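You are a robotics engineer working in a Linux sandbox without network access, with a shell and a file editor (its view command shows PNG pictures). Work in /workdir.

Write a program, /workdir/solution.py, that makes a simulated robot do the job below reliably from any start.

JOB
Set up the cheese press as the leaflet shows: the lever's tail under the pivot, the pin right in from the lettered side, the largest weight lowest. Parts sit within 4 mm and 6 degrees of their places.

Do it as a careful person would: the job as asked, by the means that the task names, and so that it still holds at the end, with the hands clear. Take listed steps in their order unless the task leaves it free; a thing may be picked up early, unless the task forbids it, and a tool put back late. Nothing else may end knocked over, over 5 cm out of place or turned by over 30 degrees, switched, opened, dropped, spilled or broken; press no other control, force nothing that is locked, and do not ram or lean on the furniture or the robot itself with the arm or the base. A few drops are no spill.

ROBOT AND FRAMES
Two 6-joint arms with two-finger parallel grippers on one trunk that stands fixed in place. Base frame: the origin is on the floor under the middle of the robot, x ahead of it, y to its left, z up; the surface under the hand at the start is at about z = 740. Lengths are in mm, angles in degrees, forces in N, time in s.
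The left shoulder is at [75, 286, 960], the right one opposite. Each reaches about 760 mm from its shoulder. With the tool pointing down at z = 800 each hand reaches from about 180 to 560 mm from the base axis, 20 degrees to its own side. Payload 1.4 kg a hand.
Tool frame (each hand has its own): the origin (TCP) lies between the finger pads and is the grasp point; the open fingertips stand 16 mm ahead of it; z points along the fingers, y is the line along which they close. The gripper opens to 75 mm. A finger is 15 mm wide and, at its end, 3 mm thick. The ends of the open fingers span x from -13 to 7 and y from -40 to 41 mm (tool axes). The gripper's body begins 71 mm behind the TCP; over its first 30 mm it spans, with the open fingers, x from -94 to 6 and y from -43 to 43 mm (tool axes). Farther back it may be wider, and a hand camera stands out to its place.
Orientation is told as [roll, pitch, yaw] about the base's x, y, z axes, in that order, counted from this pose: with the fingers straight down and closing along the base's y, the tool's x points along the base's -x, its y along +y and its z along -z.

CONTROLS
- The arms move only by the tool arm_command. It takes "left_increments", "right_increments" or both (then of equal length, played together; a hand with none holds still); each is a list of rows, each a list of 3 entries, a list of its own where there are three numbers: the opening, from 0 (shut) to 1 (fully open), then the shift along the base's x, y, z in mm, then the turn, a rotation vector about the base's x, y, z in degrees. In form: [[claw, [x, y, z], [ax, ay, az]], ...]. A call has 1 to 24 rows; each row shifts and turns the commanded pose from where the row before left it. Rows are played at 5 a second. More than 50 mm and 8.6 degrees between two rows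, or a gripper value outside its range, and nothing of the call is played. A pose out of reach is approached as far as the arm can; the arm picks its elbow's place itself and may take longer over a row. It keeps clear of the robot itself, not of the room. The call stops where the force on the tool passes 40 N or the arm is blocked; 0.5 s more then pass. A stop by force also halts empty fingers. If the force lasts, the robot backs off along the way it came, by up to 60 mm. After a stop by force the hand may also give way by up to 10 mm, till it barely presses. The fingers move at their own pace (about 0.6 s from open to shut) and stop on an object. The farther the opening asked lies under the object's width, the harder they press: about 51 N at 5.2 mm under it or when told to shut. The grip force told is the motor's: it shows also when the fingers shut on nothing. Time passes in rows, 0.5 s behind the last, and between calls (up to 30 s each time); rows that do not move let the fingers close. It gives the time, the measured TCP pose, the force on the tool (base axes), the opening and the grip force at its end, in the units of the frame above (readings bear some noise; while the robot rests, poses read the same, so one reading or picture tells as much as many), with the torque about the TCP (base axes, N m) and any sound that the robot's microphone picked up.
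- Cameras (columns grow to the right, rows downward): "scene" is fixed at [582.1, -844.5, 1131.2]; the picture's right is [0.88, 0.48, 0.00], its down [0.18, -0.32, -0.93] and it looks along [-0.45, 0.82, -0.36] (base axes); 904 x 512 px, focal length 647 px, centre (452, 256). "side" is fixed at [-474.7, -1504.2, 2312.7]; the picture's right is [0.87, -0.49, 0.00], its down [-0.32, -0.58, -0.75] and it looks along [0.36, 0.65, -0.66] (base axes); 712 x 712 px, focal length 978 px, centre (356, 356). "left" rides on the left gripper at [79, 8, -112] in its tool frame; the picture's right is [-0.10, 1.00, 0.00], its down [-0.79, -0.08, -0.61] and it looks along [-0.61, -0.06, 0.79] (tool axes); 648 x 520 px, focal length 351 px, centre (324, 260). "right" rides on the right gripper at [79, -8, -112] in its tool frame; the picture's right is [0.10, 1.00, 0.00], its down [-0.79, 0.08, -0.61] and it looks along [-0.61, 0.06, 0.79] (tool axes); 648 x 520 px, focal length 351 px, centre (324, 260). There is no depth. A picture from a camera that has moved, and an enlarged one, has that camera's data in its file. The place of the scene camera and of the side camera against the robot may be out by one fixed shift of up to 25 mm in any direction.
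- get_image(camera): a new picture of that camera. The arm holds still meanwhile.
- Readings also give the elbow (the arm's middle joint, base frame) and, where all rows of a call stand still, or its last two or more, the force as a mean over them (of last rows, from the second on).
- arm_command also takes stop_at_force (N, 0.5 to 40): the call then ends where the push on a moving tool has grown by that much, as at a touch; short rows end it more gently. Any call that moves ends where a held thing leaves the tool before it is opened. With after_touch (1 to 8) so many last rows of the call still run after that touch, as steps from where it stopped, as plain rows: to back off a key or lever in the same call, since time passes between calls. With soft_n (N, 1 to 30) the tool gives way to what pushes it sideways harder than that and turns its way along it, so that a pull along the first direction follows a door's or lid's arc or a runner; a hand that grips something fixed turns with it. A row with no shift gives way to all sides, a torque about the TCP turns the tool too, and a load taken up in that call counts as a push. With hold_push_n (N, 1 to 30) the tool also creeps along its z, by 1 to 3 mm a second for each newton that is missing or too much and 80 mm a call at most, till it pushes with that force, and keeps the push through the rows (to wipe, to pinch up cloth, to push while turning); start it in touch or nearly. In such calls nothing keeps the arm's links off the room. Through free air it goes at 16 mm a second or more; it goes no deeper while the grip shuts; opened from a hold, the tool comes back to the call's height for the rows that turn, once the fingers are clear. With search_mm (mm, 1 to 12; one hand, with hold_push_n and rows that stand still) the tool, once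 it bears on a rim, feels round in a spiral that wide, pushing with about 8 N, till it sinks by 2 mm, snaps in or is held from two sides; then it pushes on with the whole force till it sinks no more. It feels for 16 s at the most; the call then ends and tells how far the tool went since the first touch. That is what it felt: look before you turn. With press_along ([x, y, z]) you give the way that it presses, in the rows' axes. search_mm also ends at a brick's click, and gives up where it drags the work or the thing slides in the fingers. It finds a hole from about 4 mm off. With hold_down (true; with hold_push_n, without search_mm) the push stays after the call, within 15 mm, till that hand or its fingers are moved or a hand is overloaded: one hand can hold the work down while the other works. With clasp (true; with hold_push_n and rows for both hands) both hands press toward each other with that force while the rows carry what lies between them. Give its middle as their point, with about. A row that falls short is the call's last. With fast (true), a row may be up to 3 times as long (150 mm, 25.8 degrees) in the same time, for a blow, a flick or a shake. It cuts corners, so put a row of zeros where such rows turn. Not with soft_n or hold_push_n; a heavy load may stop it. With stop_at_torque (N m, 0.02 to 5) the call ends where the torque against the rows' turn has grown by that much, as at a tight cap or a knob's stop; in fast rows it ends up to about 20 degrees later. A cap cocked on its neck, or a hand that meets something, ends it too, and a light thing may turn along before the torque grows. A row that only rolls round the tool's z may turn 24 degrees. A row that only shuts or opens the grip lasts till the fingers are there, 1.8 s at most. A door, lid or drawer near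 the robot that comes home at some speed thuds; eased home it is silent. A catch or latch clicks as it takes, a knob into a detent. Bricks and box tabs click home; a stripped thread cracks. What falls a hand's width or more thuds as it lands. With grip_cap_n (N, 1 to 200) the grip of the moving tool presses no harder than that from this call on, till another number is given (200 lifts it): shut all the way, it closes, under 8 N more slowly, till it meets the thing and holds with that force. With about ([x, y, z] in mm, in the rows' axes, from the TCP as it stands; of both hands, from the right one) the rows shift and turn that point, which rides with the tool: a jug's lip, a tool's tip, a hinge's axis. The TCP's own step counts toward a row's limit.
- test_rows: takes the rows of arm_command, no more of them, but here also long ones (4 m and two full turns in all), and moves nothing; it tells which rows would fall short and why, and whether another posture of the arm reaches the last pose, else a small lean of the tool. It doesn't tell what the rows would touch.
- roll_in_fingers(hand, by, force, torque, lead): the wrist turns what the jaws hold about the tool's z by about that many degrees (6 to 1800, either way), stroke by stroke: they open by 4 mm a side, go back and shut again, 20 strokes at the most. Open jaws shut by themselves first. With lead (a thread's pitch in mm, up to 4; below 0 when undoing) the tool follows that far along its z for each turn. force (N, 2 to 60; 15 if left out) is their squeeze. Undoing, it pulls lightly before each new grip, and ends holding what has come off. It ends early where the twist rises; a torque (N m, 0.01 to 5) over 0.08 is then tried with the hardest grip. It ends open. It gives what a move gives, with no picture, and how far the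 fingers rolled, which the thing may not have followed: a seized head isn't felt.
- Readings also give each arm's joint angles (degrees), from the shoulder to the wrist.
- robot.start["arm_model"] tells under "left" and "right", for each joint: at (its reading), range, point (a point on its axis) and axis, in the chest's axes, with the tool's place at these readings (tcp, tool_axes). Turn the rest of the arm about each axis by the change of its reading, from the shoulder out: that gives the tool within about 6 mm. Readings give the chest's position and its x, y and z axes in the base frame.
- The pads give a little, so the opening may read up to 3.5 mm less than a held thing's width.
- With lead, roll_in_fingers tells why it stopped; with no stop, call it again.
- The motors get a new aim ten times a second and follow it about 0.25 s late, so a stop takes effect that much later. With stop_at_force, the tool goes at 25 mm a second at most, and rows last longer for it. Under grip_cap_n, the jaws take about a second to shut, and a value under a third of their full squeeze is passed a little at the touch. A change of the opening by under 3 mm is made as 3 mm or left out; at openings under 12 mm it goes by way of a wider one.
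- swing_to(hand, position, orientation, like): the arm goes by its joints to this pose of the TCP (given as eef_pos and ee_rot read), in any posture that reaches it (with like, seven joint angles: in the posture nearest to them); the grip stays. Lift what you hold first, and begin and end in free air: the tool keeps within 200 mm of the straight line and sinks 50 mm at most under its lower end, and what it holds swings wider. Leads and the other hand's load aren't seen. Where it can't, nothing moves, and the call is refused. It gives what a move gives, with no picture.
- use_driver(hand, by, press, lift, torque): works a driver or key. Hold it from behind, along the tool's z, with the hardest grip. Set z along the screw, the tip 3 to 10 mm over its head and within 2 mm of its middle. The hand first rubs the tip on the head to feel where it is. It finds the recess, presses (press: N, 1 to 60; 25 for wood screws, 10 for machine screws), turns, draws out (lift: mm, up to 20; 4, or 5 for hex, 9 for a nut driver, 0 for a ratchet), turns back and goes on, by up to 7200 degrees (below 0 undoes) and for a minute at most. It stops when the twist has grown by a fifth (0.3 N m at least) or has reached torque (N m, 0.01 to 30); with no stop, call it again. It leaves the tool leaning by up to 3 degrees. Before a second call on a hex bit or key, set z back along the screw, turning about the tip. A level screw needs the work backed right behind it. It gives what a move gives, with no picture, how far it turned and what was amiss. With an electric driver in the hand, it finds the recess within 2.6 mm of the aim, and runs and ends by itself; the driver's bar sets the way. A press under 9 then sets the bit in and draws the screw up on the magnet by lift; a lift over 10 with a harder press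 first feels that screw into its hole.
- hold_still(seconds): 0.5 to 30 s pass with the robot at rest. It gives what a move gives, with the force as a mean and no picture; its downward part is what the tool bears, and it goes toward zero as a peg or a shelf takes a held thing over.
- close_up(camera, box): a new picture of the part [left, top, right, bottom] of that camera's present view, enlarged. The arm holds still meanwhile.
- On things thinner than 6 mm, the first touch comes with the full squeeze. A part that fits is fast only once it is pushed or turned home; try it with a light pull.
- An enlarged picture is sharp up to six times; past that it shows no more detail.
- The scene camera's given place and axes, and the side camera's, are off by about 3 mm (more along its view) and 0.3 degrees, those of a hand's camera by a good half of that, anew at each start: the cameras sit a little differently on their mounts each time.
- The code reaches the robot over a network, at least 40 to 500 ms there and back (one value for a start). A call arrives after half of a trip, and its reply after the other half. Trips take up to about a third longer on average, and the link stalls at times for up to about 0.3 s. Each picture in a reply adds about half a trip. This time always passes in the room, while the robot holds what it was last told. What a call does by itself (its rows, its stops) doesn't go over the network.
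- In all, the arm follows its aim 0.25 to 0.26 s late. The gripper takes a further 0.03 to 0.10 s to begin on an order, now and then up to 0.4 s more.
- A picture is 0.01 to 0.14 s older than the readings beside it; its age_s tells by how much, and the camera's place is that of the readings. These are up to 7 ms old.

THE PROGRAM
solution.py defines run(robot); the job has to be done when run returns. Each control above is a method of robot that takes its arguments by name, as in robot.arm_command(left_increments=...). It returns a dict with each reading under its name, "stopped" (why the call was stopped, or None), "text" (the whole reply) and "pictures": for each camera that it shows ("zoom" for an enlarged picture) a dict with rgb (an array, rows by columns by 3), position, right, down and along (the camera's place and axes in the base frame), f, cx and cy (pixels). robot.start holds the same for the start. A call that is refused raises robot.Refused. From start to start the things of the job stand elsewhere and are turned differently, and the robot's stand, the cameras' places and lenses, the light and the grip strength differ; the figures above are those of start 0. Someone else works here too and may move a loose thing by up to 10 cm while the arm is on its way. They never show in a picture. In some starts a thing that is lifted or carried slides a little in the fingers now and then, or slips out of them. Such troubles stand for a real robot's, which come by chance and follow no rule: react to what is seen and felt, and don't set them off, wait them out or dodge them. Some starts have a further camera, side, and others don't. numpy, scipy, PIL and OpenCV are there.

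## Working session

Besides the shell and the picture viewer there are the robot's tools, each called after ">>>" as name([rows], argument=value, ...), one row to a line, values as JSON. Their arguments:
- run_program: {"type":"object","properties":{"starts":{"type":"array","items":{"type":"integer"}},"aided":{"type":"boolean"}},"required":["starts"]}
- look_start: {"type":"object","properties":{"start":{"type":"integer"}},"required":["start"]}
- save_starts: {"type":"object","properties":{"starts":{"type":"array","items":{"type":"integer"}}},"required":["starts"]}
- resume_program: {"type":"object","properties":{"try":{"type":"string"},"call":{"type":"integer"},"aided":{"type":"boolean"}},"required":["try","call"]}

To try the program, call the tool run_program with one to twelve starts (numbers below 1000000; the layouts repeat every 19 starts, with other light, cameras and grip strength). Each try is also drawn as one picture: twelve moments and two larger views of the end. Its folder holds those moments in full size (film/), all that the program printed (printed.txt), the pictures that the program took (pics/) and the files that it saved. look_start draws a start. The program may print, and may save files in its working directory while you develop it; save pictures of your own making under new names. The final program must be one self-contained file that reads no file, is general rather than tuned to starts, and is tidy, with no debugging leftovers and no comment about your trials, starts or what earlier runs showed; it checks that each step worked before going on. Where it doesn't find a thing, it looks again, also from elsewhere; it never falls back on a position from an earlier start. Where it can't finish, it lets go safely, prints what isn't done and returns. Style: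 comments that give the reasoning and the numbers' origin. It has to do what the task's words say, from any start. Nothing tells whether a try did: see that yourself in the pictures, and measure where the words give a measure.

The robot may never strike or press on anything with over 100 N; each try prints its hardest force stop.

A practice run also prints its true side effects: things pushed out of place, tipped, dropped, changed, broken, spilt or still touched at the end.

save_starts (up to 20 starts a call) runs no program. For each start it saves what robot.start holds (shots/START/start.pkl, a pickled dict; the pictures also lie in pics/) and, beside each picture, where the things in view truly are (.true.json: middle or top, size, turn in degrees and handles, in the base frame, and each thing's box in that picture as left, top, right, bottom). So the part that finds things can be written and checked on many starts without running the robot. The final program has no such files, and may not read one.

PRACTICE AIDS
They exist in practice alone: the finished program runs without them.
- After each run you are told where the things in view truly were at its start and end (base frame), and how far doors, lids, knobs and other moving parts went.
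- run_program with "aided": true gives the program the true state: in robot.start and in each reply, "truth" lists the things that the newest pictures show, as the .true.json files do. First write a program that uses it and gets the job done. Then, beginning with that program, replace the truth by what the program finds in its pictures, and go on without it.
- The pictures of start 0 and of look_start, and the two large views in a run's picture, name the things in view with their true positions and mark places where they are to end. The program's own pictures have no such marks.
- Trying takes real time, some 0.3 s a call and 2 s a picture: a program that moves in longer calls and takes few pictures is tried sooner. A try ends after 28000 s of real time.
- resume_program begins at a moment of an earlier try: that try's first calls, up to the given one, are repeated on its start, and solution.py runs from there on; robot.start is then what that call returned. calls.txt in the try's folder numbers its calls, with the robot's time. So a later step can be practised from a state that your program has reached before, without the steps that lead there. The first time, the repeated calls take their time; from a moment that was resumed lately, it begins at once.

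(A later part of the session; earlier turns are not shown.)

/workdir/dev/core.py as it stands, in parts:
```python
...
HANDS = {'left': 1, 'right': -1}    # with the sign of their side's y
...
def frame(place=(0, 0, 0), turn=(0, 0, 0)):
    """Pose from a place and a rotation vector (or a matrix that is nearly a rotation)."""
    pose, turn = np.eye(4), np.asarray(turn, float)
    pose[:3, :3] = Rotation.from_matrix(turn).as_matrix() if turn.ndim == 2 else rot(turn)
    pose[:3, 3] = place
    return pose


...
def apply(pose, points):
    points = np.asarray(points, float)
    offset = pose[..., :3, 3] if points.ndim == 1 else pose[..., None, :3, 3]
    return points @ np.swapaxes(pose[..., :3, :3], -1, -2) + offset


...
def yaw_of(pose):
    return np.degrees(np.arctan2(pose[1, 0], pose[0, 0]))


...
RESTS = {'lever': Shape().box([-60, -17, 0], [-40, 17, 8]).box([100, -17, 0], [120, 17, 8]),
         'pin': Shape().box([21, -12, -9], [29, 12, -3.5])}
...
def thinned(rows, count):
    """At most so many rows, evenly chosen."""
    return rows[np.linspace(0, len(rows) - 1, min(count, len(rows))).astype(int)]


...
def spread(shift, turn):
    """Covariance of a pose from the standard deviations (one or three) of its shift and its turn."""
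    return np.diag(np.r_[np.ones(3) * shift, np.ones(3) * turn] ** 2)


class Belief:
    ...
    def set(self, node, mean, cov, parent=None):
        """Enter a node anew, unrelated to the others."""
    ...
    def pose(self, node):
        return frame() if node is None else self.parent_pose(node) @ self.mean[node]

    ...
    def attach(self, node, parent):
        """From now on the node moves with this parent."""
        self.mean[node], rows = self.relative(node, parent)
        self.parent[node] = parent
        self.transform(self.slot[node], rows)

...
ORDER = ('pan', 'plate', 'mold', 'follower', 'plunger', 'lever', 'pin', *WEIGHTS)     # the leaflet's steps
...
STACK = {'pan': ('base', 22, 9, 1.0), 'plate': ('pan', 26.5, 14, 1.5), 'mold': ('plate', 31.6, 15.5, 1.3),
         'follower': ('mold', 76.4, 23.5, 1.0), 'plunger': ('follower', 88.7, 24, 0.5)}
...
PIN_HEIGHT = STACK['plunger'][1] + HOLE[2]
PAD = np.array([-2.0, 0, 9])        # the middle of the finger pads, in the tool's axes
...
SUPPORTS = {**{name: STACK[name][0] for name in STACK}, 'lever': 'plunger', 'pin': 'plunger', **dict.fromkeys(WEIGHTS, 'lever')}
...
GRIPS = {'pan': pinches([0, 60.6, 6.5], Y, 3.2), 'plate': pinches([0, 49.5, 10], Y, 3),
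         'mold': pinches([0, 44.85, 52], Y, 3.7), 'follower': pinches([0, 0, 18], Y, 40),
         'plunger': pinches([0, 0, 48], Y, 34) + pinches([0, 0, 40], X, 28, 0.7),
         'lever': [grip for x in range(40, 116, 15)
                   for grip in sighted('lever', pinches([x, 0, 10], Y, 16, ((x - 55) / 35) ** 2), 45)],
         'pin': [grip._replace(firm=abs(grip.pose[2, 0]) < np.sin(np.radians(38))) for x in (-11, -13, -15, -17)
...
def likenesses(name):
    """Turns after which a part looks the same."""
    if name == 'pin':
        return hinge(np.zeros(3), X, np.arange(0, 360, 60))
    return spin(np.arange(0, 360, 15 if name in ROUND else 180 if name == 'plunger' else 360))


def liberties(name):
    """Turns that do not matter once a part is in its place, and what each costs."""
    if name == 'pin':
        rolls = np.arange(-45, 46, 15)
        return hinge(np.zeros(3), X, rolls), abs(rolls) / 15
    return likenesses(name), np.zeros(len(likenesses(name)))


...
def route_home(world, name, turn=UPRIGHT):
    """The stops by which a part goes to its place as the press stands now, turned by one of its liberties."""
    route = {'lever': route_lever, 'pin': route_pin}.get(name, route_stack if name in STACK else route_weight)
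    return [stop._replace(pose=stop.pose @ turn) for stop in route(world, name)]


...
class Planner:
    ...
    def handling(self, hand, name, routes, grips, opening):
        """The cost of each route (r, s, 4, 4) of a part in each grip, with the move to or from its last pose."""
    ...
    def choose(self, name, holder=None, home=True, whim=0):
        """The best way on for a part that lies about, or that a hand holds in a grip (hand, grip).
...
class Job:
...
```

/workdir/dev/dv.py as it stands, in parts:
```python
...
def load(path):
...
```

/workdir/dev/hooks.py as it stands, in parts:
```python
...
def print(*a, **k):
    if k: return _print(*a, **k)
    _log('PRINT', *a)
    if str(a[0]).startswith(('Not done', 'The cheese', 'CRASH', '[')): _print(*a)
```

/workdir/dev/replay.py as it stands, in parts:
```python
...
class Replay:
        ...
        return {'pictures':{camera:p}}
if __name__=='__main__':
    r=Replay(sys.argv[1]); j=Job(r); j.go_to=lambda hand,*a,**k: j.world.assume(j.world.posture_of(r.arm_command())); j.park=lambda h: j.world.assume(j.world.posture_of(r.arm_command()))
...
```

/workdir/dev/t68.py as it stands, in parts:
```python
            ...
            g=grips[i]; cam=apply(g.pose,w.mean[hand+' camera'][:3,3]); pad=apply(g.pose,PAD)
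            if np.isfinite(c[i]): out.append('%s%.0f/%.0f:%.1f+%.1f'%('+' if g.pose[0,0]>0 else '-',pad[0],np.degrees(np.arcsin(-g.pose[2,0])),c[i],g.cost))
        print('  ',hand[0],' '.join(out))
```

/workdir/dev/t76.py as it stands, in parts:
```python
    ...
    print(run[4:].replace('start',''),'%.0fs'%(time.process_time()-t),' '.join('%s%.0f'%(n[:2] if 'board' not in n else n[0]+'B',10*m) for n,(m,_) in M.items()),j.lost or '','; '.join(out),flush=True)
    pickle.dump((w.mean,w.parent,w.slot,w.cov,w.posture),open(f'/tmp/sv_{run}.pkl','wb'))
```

```bash
cd /workdir; cat > dev/t85.py <<'EOF'
"""t85.py RUN...: pin planning from a survey (t76 first), with the stack and lever set at their places"""
from replay import *
def world_of(run,upto='lever'):
    r=Replay(run); j=Job(r); w=j.world
    w.mean,w.parent,w.slot,w.cov,w.posture=pickle.load(open(f'/tmp/sv_{run}.pkl','rb'))
    j.planner.fixtures+=[(shape,w.pose(name)) for name,shape in RESTS.items() if name in w.mean]
    for name in ORDER[:ORDER.index(upto)+1]:
        if name in STACK: w.set(name,w.pose('base')@frame([1,0,STACK[name][1]]),spread(.3,.3))
        elif name=='lever': w.set(name,w.pose('base')@frame([.7,0,PIN_HEIGHT-12]),spread(.3,.3))
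        elif name=='pin': w.set(name,w.pose('base')@frame([.7,-17,PIN_HEIGHT],90*Z),spread(.3,.3))
        w.attach(name,SUPPORTS[name])
    return j,w,j.planner
if __name__=='__main__':
  for run in sys.argv[1:]:
    j,w,p=world_of(run); name='pin'
    print(run,'base',w.pose('base')[:3,3],'pin',w.pose('pin')[:3,3],round(yaw_of(w.pose('pin'))),'chest',w.chest[:3,3],'offs',[w.mean[k] for k in w.mean if 'joint' in k or 'offset' in k])
    turns,extras=liberties(name); grips=GRIPS[name]; like=likenesses(name)
    routes=thinned(np.array([s.pose for s in route_home(w,name)]),4)@turns[:,None]
    for hand in HANDS:
        for label,c in (('take',p.handling(hand,name,(w.pose(name)@like)[:,None],grips,opening_to_take).min(0)),('home',(p.handling(hand,name,routes,grips,opening_to_leave)+extras[:,None]).min(0))):
            out=[]
            for i in np.argsort(c+[g.cost for g in grips])[:12]:
                g=grips[i]; pad=apply(g.pose,PAD)
                if np.isfinite(c[i]): out.append('%s%.0f/%.0f:%.1f+%.1f'%('+' if g.pose[0,0]>0 else '-',pad[0],np.degrees(np.arcsin(-g.pose[2,0])),c[i],g.cost))
            print('  ',hand[0],label,' '.join(out))
    try:
        t=time.time(); q=p.choose('pin'); print('   plan',q.hand,q.cost,q.home,time.time()-t)
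    except Failure as e: print('   FAIL',e)
EOF
cd dev; OMP_NUM_THREADS=1 python3 t85.py 036_start2014 036_start1007 036_start0 036_start209 036_start304 036_start3002 036_start3021 036_start3040
```

```text
036_start2014 base [324.6   8.2 740.2] pin [ 191.3 -414.1  758.2] 0 chest [ -0.    0.2 960.2] offs [array([-0.4, -1.2, -1.5, -1.2, -0.5,  5.7]), array([-0.3, -0.1, -0.3,  1.8, -1. , -0.5])]
   l take 
   l home --13/30:0.3+0.7 --15/30:0.1+1.0 --15/22:0.6+0.6 --17/22:0.3+1.0 --17/30:0.1+1.4 --11/30:1.5+0.6 --17/12:1.4+0.8 --13/22:2.2+0.4 --13/37:0.0+2.8 --11/37:0.3+2.7 --15/37:0.0+3.0 --15/12:2.9+0.4
   r take --11/-25:3.7+0.4 --13/-25:3.6+0.5 --15/-25:3.5+0.7 --17/-25:3.3+1.1
   r home --15/30:0.0+1.0 --13/30:0.3+0.7 --17/22:0.0+1.0 --15/22:0.6+0.6 --17/30:0.0+1.4 --11/30:1.5+0.6 --17/12:1.4+0.8 --13/22:2.1+0.4 --13/37:0.0+2.8 --11/37:0.3+2.7 --15/37:0.0+3.0 --15/12:2.9+0.4
   plan right 12.296593777320327 False 7.595022678375244
036_start1007 base [324.8   8.  740.4] pin [ 191.3 -415.8  758.8] -1 chest [  0.1   0.1 960.1] offs [array([-0.4, -0.9, -1.1, -1.6, -0.7,  5.5]), array([-0.5,  0.1,  0.1,  1.3, -1.1, -0.6])]
   l take 
   l home --15/30:0.0+1.0 --13/30:0.3+0.7 --17/22:0.1+1.0 --15/22:0.6+0.6 --17/30:0.0+1.4 --11/30:1.5+0.6 --17/12:1.4+0.8 --13/22:2.2+0.4 --13/37:0.0+2.8 --11/37:0.3+2.7 --15/37:0.0+3.0 --15/12:2.9+0.4
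   r take --11/-25:3.2+0.4 --13/-25:3.2+0.5 --15/-25:3.1+0.7 --17/-25:3.0+1.1
   r home --15/30:0.0+1.0 --13/30:0.3+0.7 --17/22:0.0+1.0 --15/22:0.6+0.6 --17/30:0.0+1.4 --11/30:1.5+0.6 --17/12:1.4+0.8 --13/22:2.1+0.4 --13/37:0.0+2.8 --11/37:0.3+2.7 --15/37:0.0+3.0 --15/12:2.9+0.4
   plan right 11.713772910821065 False 8.18772554397583
036_start0 base [326.1   6.7 740.3] pin [ 193.4 -416.8  758.9] 0 chest [ -0.   -0.  960.1] offs [array([-0.6, -1.2, -0.9, -1.8, -0.7,  5.5]), array([-0.1,  0.2, -0. ,  1.4, -1. , -0.6])]
   l take 
   l home --15/30:0.0+1.0 --13/30:0.3+0.7 --17/22:0.0+1.0 --15/22:0.6+0.6 --17/30:0.0+1.4 --11/30:1.5+0.6 --17/12:1.4+0.8 --13/22:2.2+0.4 --13/37:0.0+2.8 --11/37:0.3+2.7 --15/37:0.0+3.0 --15/12:2.9+0.4
   r take --11/-25:3.2+0.4 --13/-25:3.2+0.5 --15/-25:3.1+0.7 --17/-25:3.0+1.1
   r home --15/30:0.0+1.0 --13/30:0.3+0.7 --17/22:0.0+1.0 --15/22:0.6+0.6 --17/30:0.0+1.4 --11/30:1.5+0.6 --17/12:1.4+0.8 --13/22:2.1+0.4 --13/37:0.0+2.8 --11/37:0.3+2.7 --15/37:0.0+3.0 --15/12:2.9+0.4
   plan right 11.712815325258177 False 9.94203519821167
036_start209 base [325.    8.2 740. ] pin [ 191.3 -415.2  759.7] -1 chest [ -0.    0.  960.1] offs [array([-0.5, -0.9, -1. , -1.7, -0.7,  5.4]), array([-0.3,  0.2, -0.1,  1.5, -1.1, -0.5])]
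   l take 
   l home --15/30:0.0+1.0 --13/30:0.3+0.7 --17/22:0.1+1.0 --15/22:0.6+0.6 --17/30:0.0+1.4 --11/30:1.5+0.6 --17/12:1.4+0.8 --13/22:2.2+0.4 --13/37:0.0+2.8 --11/37:0.3+2.7 --15/37:0.0+3.0 --15/12:2.9+0.4
   r take --11/-25:2.4+0.4 --13/-25:2.4+0.5 --15/-25:2.4+0.7 --17/-25:2.3+1.1
   r home --15/30:0.0+1.0 --13/30:0.3+0.7 --17/22:0.0+1.0 --15/22:0.6+0.6 --17/30:0.0+1.4 --11/30:1.5+0.6 --17/12:1.4+0.8 --13/22:2.1+0.4 --13/37:0.0+2.8 --11/37:0.3+2.7 --15/37:0.0+3.0 --15/12:2.9+0.4
   plan right 10.911507529928901 False 10.03153681755066
036_start304 base [326.    6.6 740.2] pin [ 193.3 -416.8  759.5] 0 chest [  0.2   0.  959.9] offs [array([-0.7, -1.1, -1.2, -1.5, -0.9,  5.3]), array([-0.3,  0.2,  0.2,  1.2, -1.1, -0.5])]
   l take 
   l home --15/30:0.0+1.0 --13/30:0.3+0.7 --17/22:0.1+1.0 --15/22:0.6+0.6 --17/30:0.0+1.4 --11/30:1.5+0.6 --17/12:1.4+0.8 --13/22:2.2+0.4 --13/37:0.0+2.8 --11/37:0.3+2.7 --15/37:0.0+3.0 --15/12:2.9+0.4
   r take --11/-25:3.1+0.4 --13/-25:3.1+0.5 --15/-25:3.0+0.7 --17/-25:2.8+1.1
   r home --15/30:0.0+1.0 --13/30:0.3+0.7 --17/22:0.0+1.0 --15/22:0.6+0.6 --17/30:0.0+1.4 --11/30:1.5+0.6 --17/12:1.4+0.8 --13/22:2.1+0.4 --13/37:0.0+2.8 --11/37:0.3+2.7 --15/37:0.0+3.0 --15/12:2.9+0.4
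   plan right 11.576619254283218 False 9.87551736831665
036_start3002 base [325.7   7.3 740.3] pin [ 190.3 -414.9  758.6] 0 chest [  0.1  -0.  960.1] offs [array([-0.5, -0.9, -0.8, -2. , -0.7,  5.4]), array([-0.6,  0.2, -0.5,  1.8, -1. , -0.5])]
   l take 
   l home --15/30:0.0+1.0 --13/30:0.3+0.7 --17/22:0.0+1.0 --15/22:0.6+0.6 --17/30:0.0+1.4 --11/30:1.5+0.6 --17/12:1.4+0.8 --13/22:2.2+0.4 --13/37:0.0+2.8 --11/37:0.3+2.7 --15/37:0.0+3.0 --15/12:2.9+0.4
   r take --11/-25:3.2+0.4 --13/-25:3.1+0.5 --15/-25:3.0+0.7 --17/-25:2.9+1.1
   r home --15/30:0.0+1.0 --13/30:0.3+0.7 --17/22:0.0+1.0 --15/22:0.6+0.6 --17/30:0.0+1.4 --11/30:1.5+0.6 --17/12:1.4+0.8 --13/22:2.1+0.4 --13/37:0.0+2.8 --11/37:0.3+2.7 --15/37:0.0+3.0 --15/12:2.9+0.4
   plan right 11.743402990558353 False 7.85101580619812
036_start3021 base [326.    7.9 740.4] pin [ 193.1 -415.8  758.5] 0 chest [ -0.2   0.  959.9] offs [array([-0.5, -1.3, -1.1, -1.5, -0.6,  5.6]), array([ 0. ,  0.1,  0.3,  1.3, -0.8, -0.3])]
   l take 
   l home --15/30:0.0+1.0 --13/30:0.3+0.7 --17/22:0.1+1.0 --15/22:0.6+0.6 --17/30:0.0+1.4 --11/30:1.5+0.6 --17/12:1.4+0.8 --13/22:2.2+0.4 --13/37:0.0+2.8 --11/37:0.3+2.7 --15/37:0.0+3.0 --15/12:2.9+0.4
   r take --11/-25:3.5+0.4 --13/-25:3.4+0.5 --15/-25:3.3+0.7 --17/-25:3.2+1.1
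   r home --15/30:0.0+1.0 --13/30:0.3+0.7 --17/22:0.0+1.0 --15/22:0.6+0.6 --17/30:0.0+1.4 --11/30:1.6+0.6 --17/12:1.4+0.8 --13/22:2.1+0.4 --13/37:0.0+2.8 --11/37:0.3+2.7 --15/37:0.0+3.0 --15/12:2.9+0.4
   plan right 11.937312140353516 False 9.564205646514893
036_start3040 base [325.9   9.3 740.4] pin [ 194.2 -413.5  759.1] 0 chest [ -0.   0. 960.] offs [array([-0.6, -1.3, -1.4, -1.2, -0.5,  5.5]), array([-0.1,  0.1,  0.1,  1.4, -0.9, -0.6])]
   l take 
   l home --13/30:0.3+0.7 --15/30:0.1+1.0 --15/22:0.6+0.6 --17/22:0.3+1.0 --17/30:0.1+1.4 --11/30:1.5+0.6 --17/12:1.4+0.8 --13/22:2.2+0.4 --13/37:0.0+2.8 --11/37:0.3+2.7 --15/37:0.0+3.0 --15/12:2.9+0.4
   r take --11/-25:3.5+0.4 --13/-25:3.5+0.5 --15/-25:3.4+0.7 --17/-25:3.2+1.1
   r home --15/30:0.0+1.0 --13/30:0.3+0.7 --17/22:0.0+1.0 --15/22:0.6+0.6 --17/30:0.0+1.4 --11/30:1.5+0.6 --17/12:1.4+0.8 --13/22:2.1+0.4 --13/37:0.0+2.8 --11/37:0.3+2.7 --15/37:0.0+3.0 --15/12:2.9+0.4
   plan right 11.986001017897955 False 10.701506853103638
```

```bash
cd /workdir; cat src/e_belief.py src/f_world.py
```

```text
# ------------------------------------------------------------------------------------------ belief

def tool_pose(reading, hand):
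    turn = Rotation.from_euler('xyz', reading[hand + '_ee_rot'], degrees=True).as_matrix()
    return frame(reading[hand + '_eef_pos'], turn @ DOWN)


def camera_pose(picture):
    return frame(picture['position'], np.transpose([picture['right'], picture['down'], picture['along']]))


def cast_of(start, camera):
    """How strongly a camera shows red, green and blue, told by the grey bodies of the hands."""
    picture, body = start['pictures'][camera], Shape().box([-60, -25, -95], [0, 25, -70]).skin
    view = View(camera, picture, None)
    points = np.vstack([apply(inv(camera_pose(picture)) @ tool_pose(start, hand), body)
                        for hand in HANDS if camera in (hand, 'scene')])
    if view.shows(points).sum() < 100:
        return 1.0
    greys = view.read(picture['rgb'], view.project(points[view.shows(points)])[None])[0] + 1.0
    return np.median(greys / greys.mean(1, keepdims=True), 0)


def spread(shift, turn):
    """Covariance of a pose from the standard deviations (one or three) of its shift and its turn."""
    return np.diag(np.r_[np.ones(3) * shift, np.ones(3) * turn] ** 2)


class Belief:
    """A Kalman filter over a tree of poses: things, tools and cameras, each given against its parent.

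    A tool hangs on its arm's root by the joint readings, which are off by an offset and by a sag that
    grows with the load's lever.  What these two do not explain is the tool's own small pose.
    """
    WOBBLE = spread(1.0, 0.25)  # the play and flex of the links, which offset and sag leave out
    GATE = 45.0                 # chi-square of up to six values; past it a measurement is no mere noise

    def __init__(self, start):
        self.chest = frame(start['chest position'], np.transpose(start['chest axes']))
        self.chains = {hand: Chain(start['arm_model'][hand], self.chest) for hand in HANDS}
        self.posture = self.posture_of(start)
        self.mean, self.parent, self.slot, self.cov = {}, {}, {}, np.zeros((0, 0))
        # Spreads follow the task's figures for the cameras and the readings.
        self.set('scene camera', camera_pose(start['pictures']['scene']), spread(15, 0.3))
        for hand, side in HANDS.items():
            self.set(hand + ' root', frame(), spread(6, 0.3))
            self.set(hand + ' offsets', np.zeros(6), spread(1.2, 3))
            self.set(hand + ' sag', np.zeros(6), spread(0.5, 0.5))
            self.set(hand, frame(), self.WOBBLE)
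            mount = inv(tool_pose(start, hand)) @ camera_pose(start['pictures'][hand])
            self.set(hand + ' camera', mount, spread(1.8, 0.2), hand)
            # The tool's place is read about right in the middle of the work, whatever the offsets are.
            middle = frame([400, 300 * side, 880], DOWN)
            twists = self.jacobian(hand, self.chains[hand].solve(middle)[0])
            moves = twists[:3] + np.cross(twists[3:].T, middle[:3, 3]).T
            root = self.slot[hand + ' root'][:3]
            moves[:, root] = 0
            self.transform(root, np.eye(len(self.cov))[root] - moves)

    def posture_of(self, reading):
        """Joint angles and opening of each arm; the pose is read more finely than the joints are."""
        return {hand: (self.chains[hand].solve(tool_pose(reading, hand))[0], reading[hand + '_opening'])
                for hand in HANDS}

    def assume(self, posture):
        """Take up a new posture.

        A tool's own small pose is forgotten over some 15 degrees of joint travel, and a part of it
        (the 0.3 mm of noise in the readings) with any move.
        """
        for hand in HANDS:
            travel = np.abs(posture[hand][0] - self.posture[hand][0]).max()
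            kept = 0.95 * np.exp(-travel / 15) if travel > 0.005 else 1.0
            self.mean[hand] = between(frame(), self.mean[hand], kept)
            self.transform(self.slot[hand], kept * np.eye(len(self.cov))[self.slot[hand]])
            self.loosen(hand, (1 - kept ** 2) * self.WOBBLE)
        self.posture = posture

    def set(self, node, mean, cov, parent=None):
        """Enter a node anew, unrelated to the others."""
        if node not in self.slot:
            self.slot[node] = len(self.cov) + np.arange(6)
            self.cov = block_diag(self.cov, cov)
        self.cov[self.slot[node]] = self.cov[:, self.slot[node]] = 0
        self.mean[node], self.parent[node] = mean, parent
        self.loosen(node, cov)

    def loosen(self, node, cov, about=None):
        """Add doubt to a node's pose; its turn is about the node's origin, or about this point of its parent."""
        if about is not None:
            lever = twist_map(about - self.mean[node][:3, 3], np.eye(3))
            lever[3:, 3:] = np.eye(3)
            cov = lever @ cov @ lever.T
        self.cov[np.ix_(self.slot[node], self.slot[node])] += cov

    def transform(self, slots, rows):
        """Make these errors linear functions of all errors."""
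        self.cov[slots] = rows @ self.cov
        self.cov[:, slots] = self.cov @ rows.T

    def copy(self):
        twin = copy.copy(self)
        twin.mean, twin.parent, twin.slot, twin.cov = dict(self.mean), dict(self.parent), dict(self.slot), self.cov.copy()
        return twin

    def things(self):
        return [name for name in self.mean if name in SHAPES]

    def levers(self, hand, joints):
        """The lever of a load at the tool about each joint, in units of 400 mm."""
        points, axes = self.chains[hand].lines(joints)
        return (np.cross(self.chains[hand].tool(joints)[..., None, :3, 3] - points, -Z) * axes).sum(-1) / 400

    def bent(self, hand, joints):
        """The true joint angles for these readings."""
        return joints + self.mean[hand + ' offsets'] + self.mean[hand + ' sag'] * self.levers(hand, joints)

    def flange(self, hand, joints=None):
        joints = self.posture[hand][0] if joints is None else joints
        return self.mean[hand + ' root'] @ self.chains[hand].tool(self.bent(hand, joints))

    def joints_for(self, hand, poses):
        """The joint readings at which the tool truly has these poses, and the reach to spare."""
        true, spare = self.chains[hand].solve(inv(self.mean[hand + ' root']) @ poses @ inv(self.mean[hand]))
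        joints = true - self.mean[hand + ' offsets']
        return joints + true - self.bent(hand, joints), spare

    def parent_pose(self, node):
        return self.flange(node) if node in HANDS else self.pose(self.parent[node])

    def pose(self, node):
        return frame() if node is None else self.parent_pose(node) @ self.mean[node]

    def jacobian(self, node, joints=None):
        """Maps the errors of all nodes to this node's twist about the origin."""
        if node is None:
            return np.zeros((6, len(self.cov)))
        if node in HANDS:
            joints = self.posture[node][0] if joints is None else joints
            parent, root = self.flange(node, joints), self.mean[node + ' root']
            points, axes = self.chains[node].lines(self.bent(node, joints))
            points, axes = apply(root, points), np.radians(axes @ root[:3, :3].T)
            twists = self.jacobian(node + ' root')
            twists[:, self.slot[node + ' offsets']] = np.c_[np.cross(points, axes), axes].T
            twists[:, self.slot[node + ' sag']] = twists[:, self.slot[node + ' offsets']] * self.levers(node, joints)
        else:
            parent, twists = self.parent_pose(node), self.jacobian(self.parent[node])
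        twists[:, self.slot[node]] = twist_map(apply(parent, self.mean[node][:3, 3]), parent[:3, :3])
        return twists

    def relative(self, node, other):
        """A node's pose in another's axes, and the map from all errors to its shift and turn there."""
        pose, base = self.pose(node), self.pose(other)
        twists = self.jacobian(node) - self.jacobian(other)
        return inv(base) @ pose, np.linalg.solve(twist_map(pose[:3, 3], base[:3, :3]), twists)

    def attach(self, node, parent):
        """From now on the node moves with this parent."""
        self.mean[node], rows = self.relative(node, parent)
        self.parent[node] = parent
        self.transform(self.slot[node], rows)

    def relabel(self, node, likeness):
        """Turn a node's axes by one of its symmetries; what rests on it stays where it is."""
        children = [child for child in self.parent if self.parent[child] == node]
        for child in children:
            self.attach(child, None)
        self.mean[node] = self.mean[node] @ likeness
        for child in children:
            self.attach(child, node)

    def update(self, node, other, at, slopes, offsets, noise):
        """Take in: slopes @ (the node's pose in the other's axes, less `at`) = offsets.  False if unlikely."""
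        before = self.mean
        for rounds in range(3):
            pose, rows = self.relative(node, other)
            rows = slopes @ rows
            miss = offsets - slopes @ difference(at, pose) + (rows @ step if rounds else 0)
            weight = np.linalg.inv(rows @ self.cov @ rows.T + noise)
            gain = self.cov @ rows.T @ weight
            step = gain @ miss
            self.mean = {key: (nudged if mean.ndim == 2 else np.add)(mean, step[self.slot[key]])
                         for key, mean in before.items()}
        self.surprise = miss @ weight @ miss
        if self.surprise > self.GATE:
            self.mean = before
            return False
        self.cov = self.cov - gain @ rows @ self.cov
        self.cov = (self.cov + self.cov.T) / 2
        return True

    def observe(self, fit):
        """Take in a fit.  Its edges share errors of light and model, which more edges do not lessen."""
        distance = norm(fit.at[:3, 3])
        sight = unit(fit.at[:3, 3])
        floor = spread(0.1 + 0.2 * distance / fit.view.focal, np.degrees(0.25 / fit.shape.radius))
        floor[:3, :3] += np.outer(sight, sight) * (0.2 * distance / fit.outline.reach()) ** 2
        noise = np.eye(6) + fit.slopes @ floor @ fit.slopes.T
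        return self.update(fit.name, fit.view.camera, fit.at, fit.slopes, fit.offsets, noise)

    def constrain(self, node, other, pose, shift, turn):
        """Take in that the node has this pose in the other's axes, within these standard deviations."""
        return self.update(node, other, pose, np.eye(6), np.zeros(6), spread(shift, turn))


# ------------------------------------------------------------------------------- finding and tracking

class World(Belief):
    """Finds the things in pictures and follows them."""
    GOOD = 0.5      # true fits mostly have a quality over 0.6, chance fits under 0.4
    SURE = 0.35     # the worth of one very good fit of a whole thing, or of two fair ones

    def solids(self, view, skip):
        """All that may stand in the way, in camera axes."""
        camera = inv(self.pose(view.camera))
        solids = [(SHAPES[name], camera @ self.pose(name), 0.5) for name in self.things() if name != skip]
        for hand in HANDS:
            joints, opening = self.posture[hand]
            solids.append((Balls(self.chains[hand].balls(joints)), camera, 5))
            if hand != skip:
                solids.append((hand_shape(opening), camera @ self.pose(hand), 1 if hand in view.camera else 4))
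        return solids + [(TRUNK, camera @ self.chest, 5)]

    def fit(self, view, name):
        pose, rows = self.relative(name, view.camera)
        cov = rows @ self.cov @ rows.T + spread(0.5, 0.4)
        return Fit(view, name, pose, cov, self.solids(view, name))

    def study(self, view, lost=()):
        """Correct the belief from a picture; gives the fits of all things that should show in it.

        The plainest things go first: they correct the camera and so narrow the search for the rest.
        """
        self.assume(view.posture)
        camera = inv(self.pose(view.camera))
        lengths = {name: Outline(view, SHAPES[name], camera @ self.pose(name), self.solids(view, name), 60).length
                   for name in self.things() if name not in lost}
        names = [name for name in sorted(lengths, key=lengths.get, reverse=True) if lengths[name] > Fit.LEAST]
        fits = {}
        for name in names + names:
            if name not in fits or not fits[name].taken and any(fit.taken for fit in fits.values()):
                fits[name] = fit = self.fit(view, name)
                fit.taken = fit.quality > self.GOOD and self.observe(fit)
        return fits

    def floor(self, points):
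        """Height of what lies under these points: table, parts board or the press's board."""
        heights = np.full(points.shape[:-1], TABLE)
        for name, (x0, x1, y, z) in FLOORS.items():
            if name in self.mean:
                local = apply(inv(self.pose(name)), points)
                heights[(local[..., 0] > x0) & (local[..., 0] < x1) & (abs(local[..., 1]) < y)] = TABLE + z
        return heights

    def uncovered(self, view, name, height):
        """1 where the picture shows the level at this height, 0 where something known is in the way."""
        camera = self.pose(view.camera)
        pixels = np.stack(np.meshgrid(*(np.arange(2, size, 5) for size in view.size)), -1)
        rays = np.dstack([(pixels - view.centre) / view.focal, np.ones(pixels.shape[:2])])
        depths = (camera[2, 3] - height) / np.maximum(-rays @ camera[2, :3], 0.05)
        covered = hidden((rays * depths[..., None]).reshape(-1, 3), np.zeros(3), self.solids(view, name))
        return cv2.resize(np.float32(~covered).reshape(depths.shape), tuple(view.size))

    def candidates(self, view, name, search):
        """Sweep the thing over a part of the table; gives the few poses that the picture supports best."""
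        shape, camera, rests = SHAPES[name], inv(self.pose(view.camera)), search.rests
        step = np.clip(shape.radius / 11, 2.5, 14)
        grid = np.meshgrid(*(spaced(a, b, step) for a, b in zip(*search.area)), TABLE + search.level)
        places = np.stack(grid, -1).reshape(-1, 3)
        height = TABLE + search.level + apply(rests[0], shape.paint)[:, 2].mean()
        if name not in (*FLOORS, 'leaflet'):
            places[:, 2], height = np.maximum(places[:, 2], self.floor(places)), height + 12
        mask = self.uncovered(view, name, height)
        tint, found = np.dstack([view.colour(name) * mask, mask]), []
        around = np.vstack([circle(r * shape.radius, 0, 0.7 * shape.radius) for r in (0.2, 0.7)]) + Z * 10
        places = places[sum(view.read(tint, view.project(apply(camera, places + side))[:, None])[:, 0, 0] for side in around) > 0]
        if not len(places):
            return [], step
        origins, cells = apply(camera, places), places[:, :2] // max(120, 1.5 * shape.radius) @ [1, 100]
        for rest in rests:
            turned = frame(turn=camera[:3, :3]) @ rest
            skin = origins[:, None] + apply(turned, thinned(shape.paint, 24))
            coloured, seen = view.read(tint, view.project(skin)).mean(1).T
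            likely = (seen > 0.25) & (coloured > 0.5 * seen)
            for cell in np.unique(cells[likely]):
                chosen = np.flatnonzero((cells == cell) & likely)
                middle = origins[chosen[norm(origins[chosen] - origins[chosen].mean(0)).argmin()]]
                outline = Outline(view, shape, frame(middle) @ turned, count=120)
                if outline.length > Fit.LEAST:
                    pixels = view.project(origins[chosen, None] + outline.points - middle)
                    scores = outline.edge_score(pixels, 0.7 * step * view.focal / norm(middle), mask)
                    scores = scores * np.sqrt(outline.share) + 0.3 * coloured[chosen] / seen[chosen]
                    found += [(scores[i], frame(places[chosen[i]]) @ rest) for i in np.argsort(-scores)[:3]]
        poses = []
        for _, pose in sorted(found, key=lambda entry: -entry[0])[:150]:
            corners = thinned(shape.paint, 8)
            if all(norm(apply(pose, corners) - apply(other, corners)).mean() > 3 * step for other in poses):
                poses.append(pose)
        if name == 'lever':     # whose bar looks the same either way round
            poses[4:4] = [hinge(apply(pose, 49 * X + 12 * Z), Z, 180) @ pose for pose in poses[:4]]
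        return poses[:8 if name == 'lever' else 5], step

    def find(self, name, views, searches, least=0.0, sweeps=None):
        """Search the pictures (or so many of them) for a thing, and enter it where all agree best, if well enough."""
        best, winner, posture = None, None, self.posture
        for search, view in ((search, view) for search in searches for view in views[:sweeps]):
            # Other ways of lying are tried only while there is doubt, other pictures until there is none.
            if best and least > self.SURE * (2 if search is winner else 1):
                break
            self.assume(view.posture)
            poses, step = self.candidates(view, name, search)
            for pose in poses:
                twin, (height, tilt) = self.copy(), search.doubt
                twin.set(name, pose, spread([100, 100, height], [tilt, tilt, 8]))
                # Where it lies in the picture is known to a step, however far off the camera may be.
                twin.constrain(name, view.camera, twin.relative(name, view.camera)[0], [step, step, 3 * step], 90)
                merit = twin.support(view, name, 0.3, first=True)
                if merit > 0:
                    merit += sum(twin.support(other, name, 0.15) for other in views if other is not view)
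                # A search with more freedom always fits a little better, so it has to do clearly better.
                if merit > least * (1.4 if best and search is not winner else 1):
                    best, least, winner = twin, merit, search
        if best:
            vars(self).update(vars(best))
        self.assume(posture)
        return best is not None

    def support(self, view, name, least, first=False):
        """Take in what a picture shows of one thing, if at least this share of it; gives how much that is worth.

        A bad fit counts against the thing, but only by half, since something unknown may be in the way.
        """
        self.assume(view.posture)
        fit = self.fit(view, name)
        worth = (fit.quality - self.GOOD) * fit.share
        if worth <= 0:
            return worth / 2 if fit.quality else 0
        return worth if fit.share > least and (not first or fit.telling()) and self.observe(fit) else 0


# Poses in which a thing may rest, the standard deviations of its height and tilt from them, the corners of
# the area to sweep, and the height over the table of what it rests on, if that is no board.
Search = namedtuple('Search', 'rests doubt area level')
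EVERYWHERE = ((120, -640), (760, 640))
# By how much a tall part falls over, and about which axes: all the way, or until something props it up.
# The plunger's stem may also jam askew in the mouth of a ring, leaning any way.
FALLS = {'mold': {90: [X]}, 'lever': dict.fromkeys((84, 60, 36), [X, -X]),
         'plunger': {**dict.fromkeys((90, 72, 108), [X, Y]), **dict.fromkeys((22, 40), [X, X + Y, Y, Y - X])}}


def rests(name, tips=(0 * X,), step=None):
    """The thing tipped by each of these turns and set on a floor, at yaws that move its rim by a search step."""
    shape, upright = SHAPES[name], not np.any(tips)
    period = 360 if not upright else 1 if name in ROUND else 180 if name == 'plunger' or 'board' in name else 360
    yaws = np.arange(0, period, step or np.clip(600 / shape.radius, 3, 10))
    poses = [spin(yaw) @ frame(turn=tip) for tip in tips for yaw in yaws]
    return [raised(pose, -apply(pose, shape.skin)[:, 2].min()) for pose in poses]


def searches(name, doubt=(2, 2), area=EVERYWHERE, level=0):
    """The ways in which a thing may lie, the likeliest first: on its foot, fallen over, or propped up."""
    found = [Search(rests(name), doubt, area, level)]
    for angle, axes in FALLS.get(name, {}).items():
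        found.append(Search(rests(name, angle * unit(np.array(axes))), np.hypot(doubt, (4, 6)), area, level))
    if name in ROUND:
        found.append(Search(rests(name, [12 * X, 24 * X, 36 * X], 30), np.hypot(doubt, (6, 7)), area, level))
    return found
```

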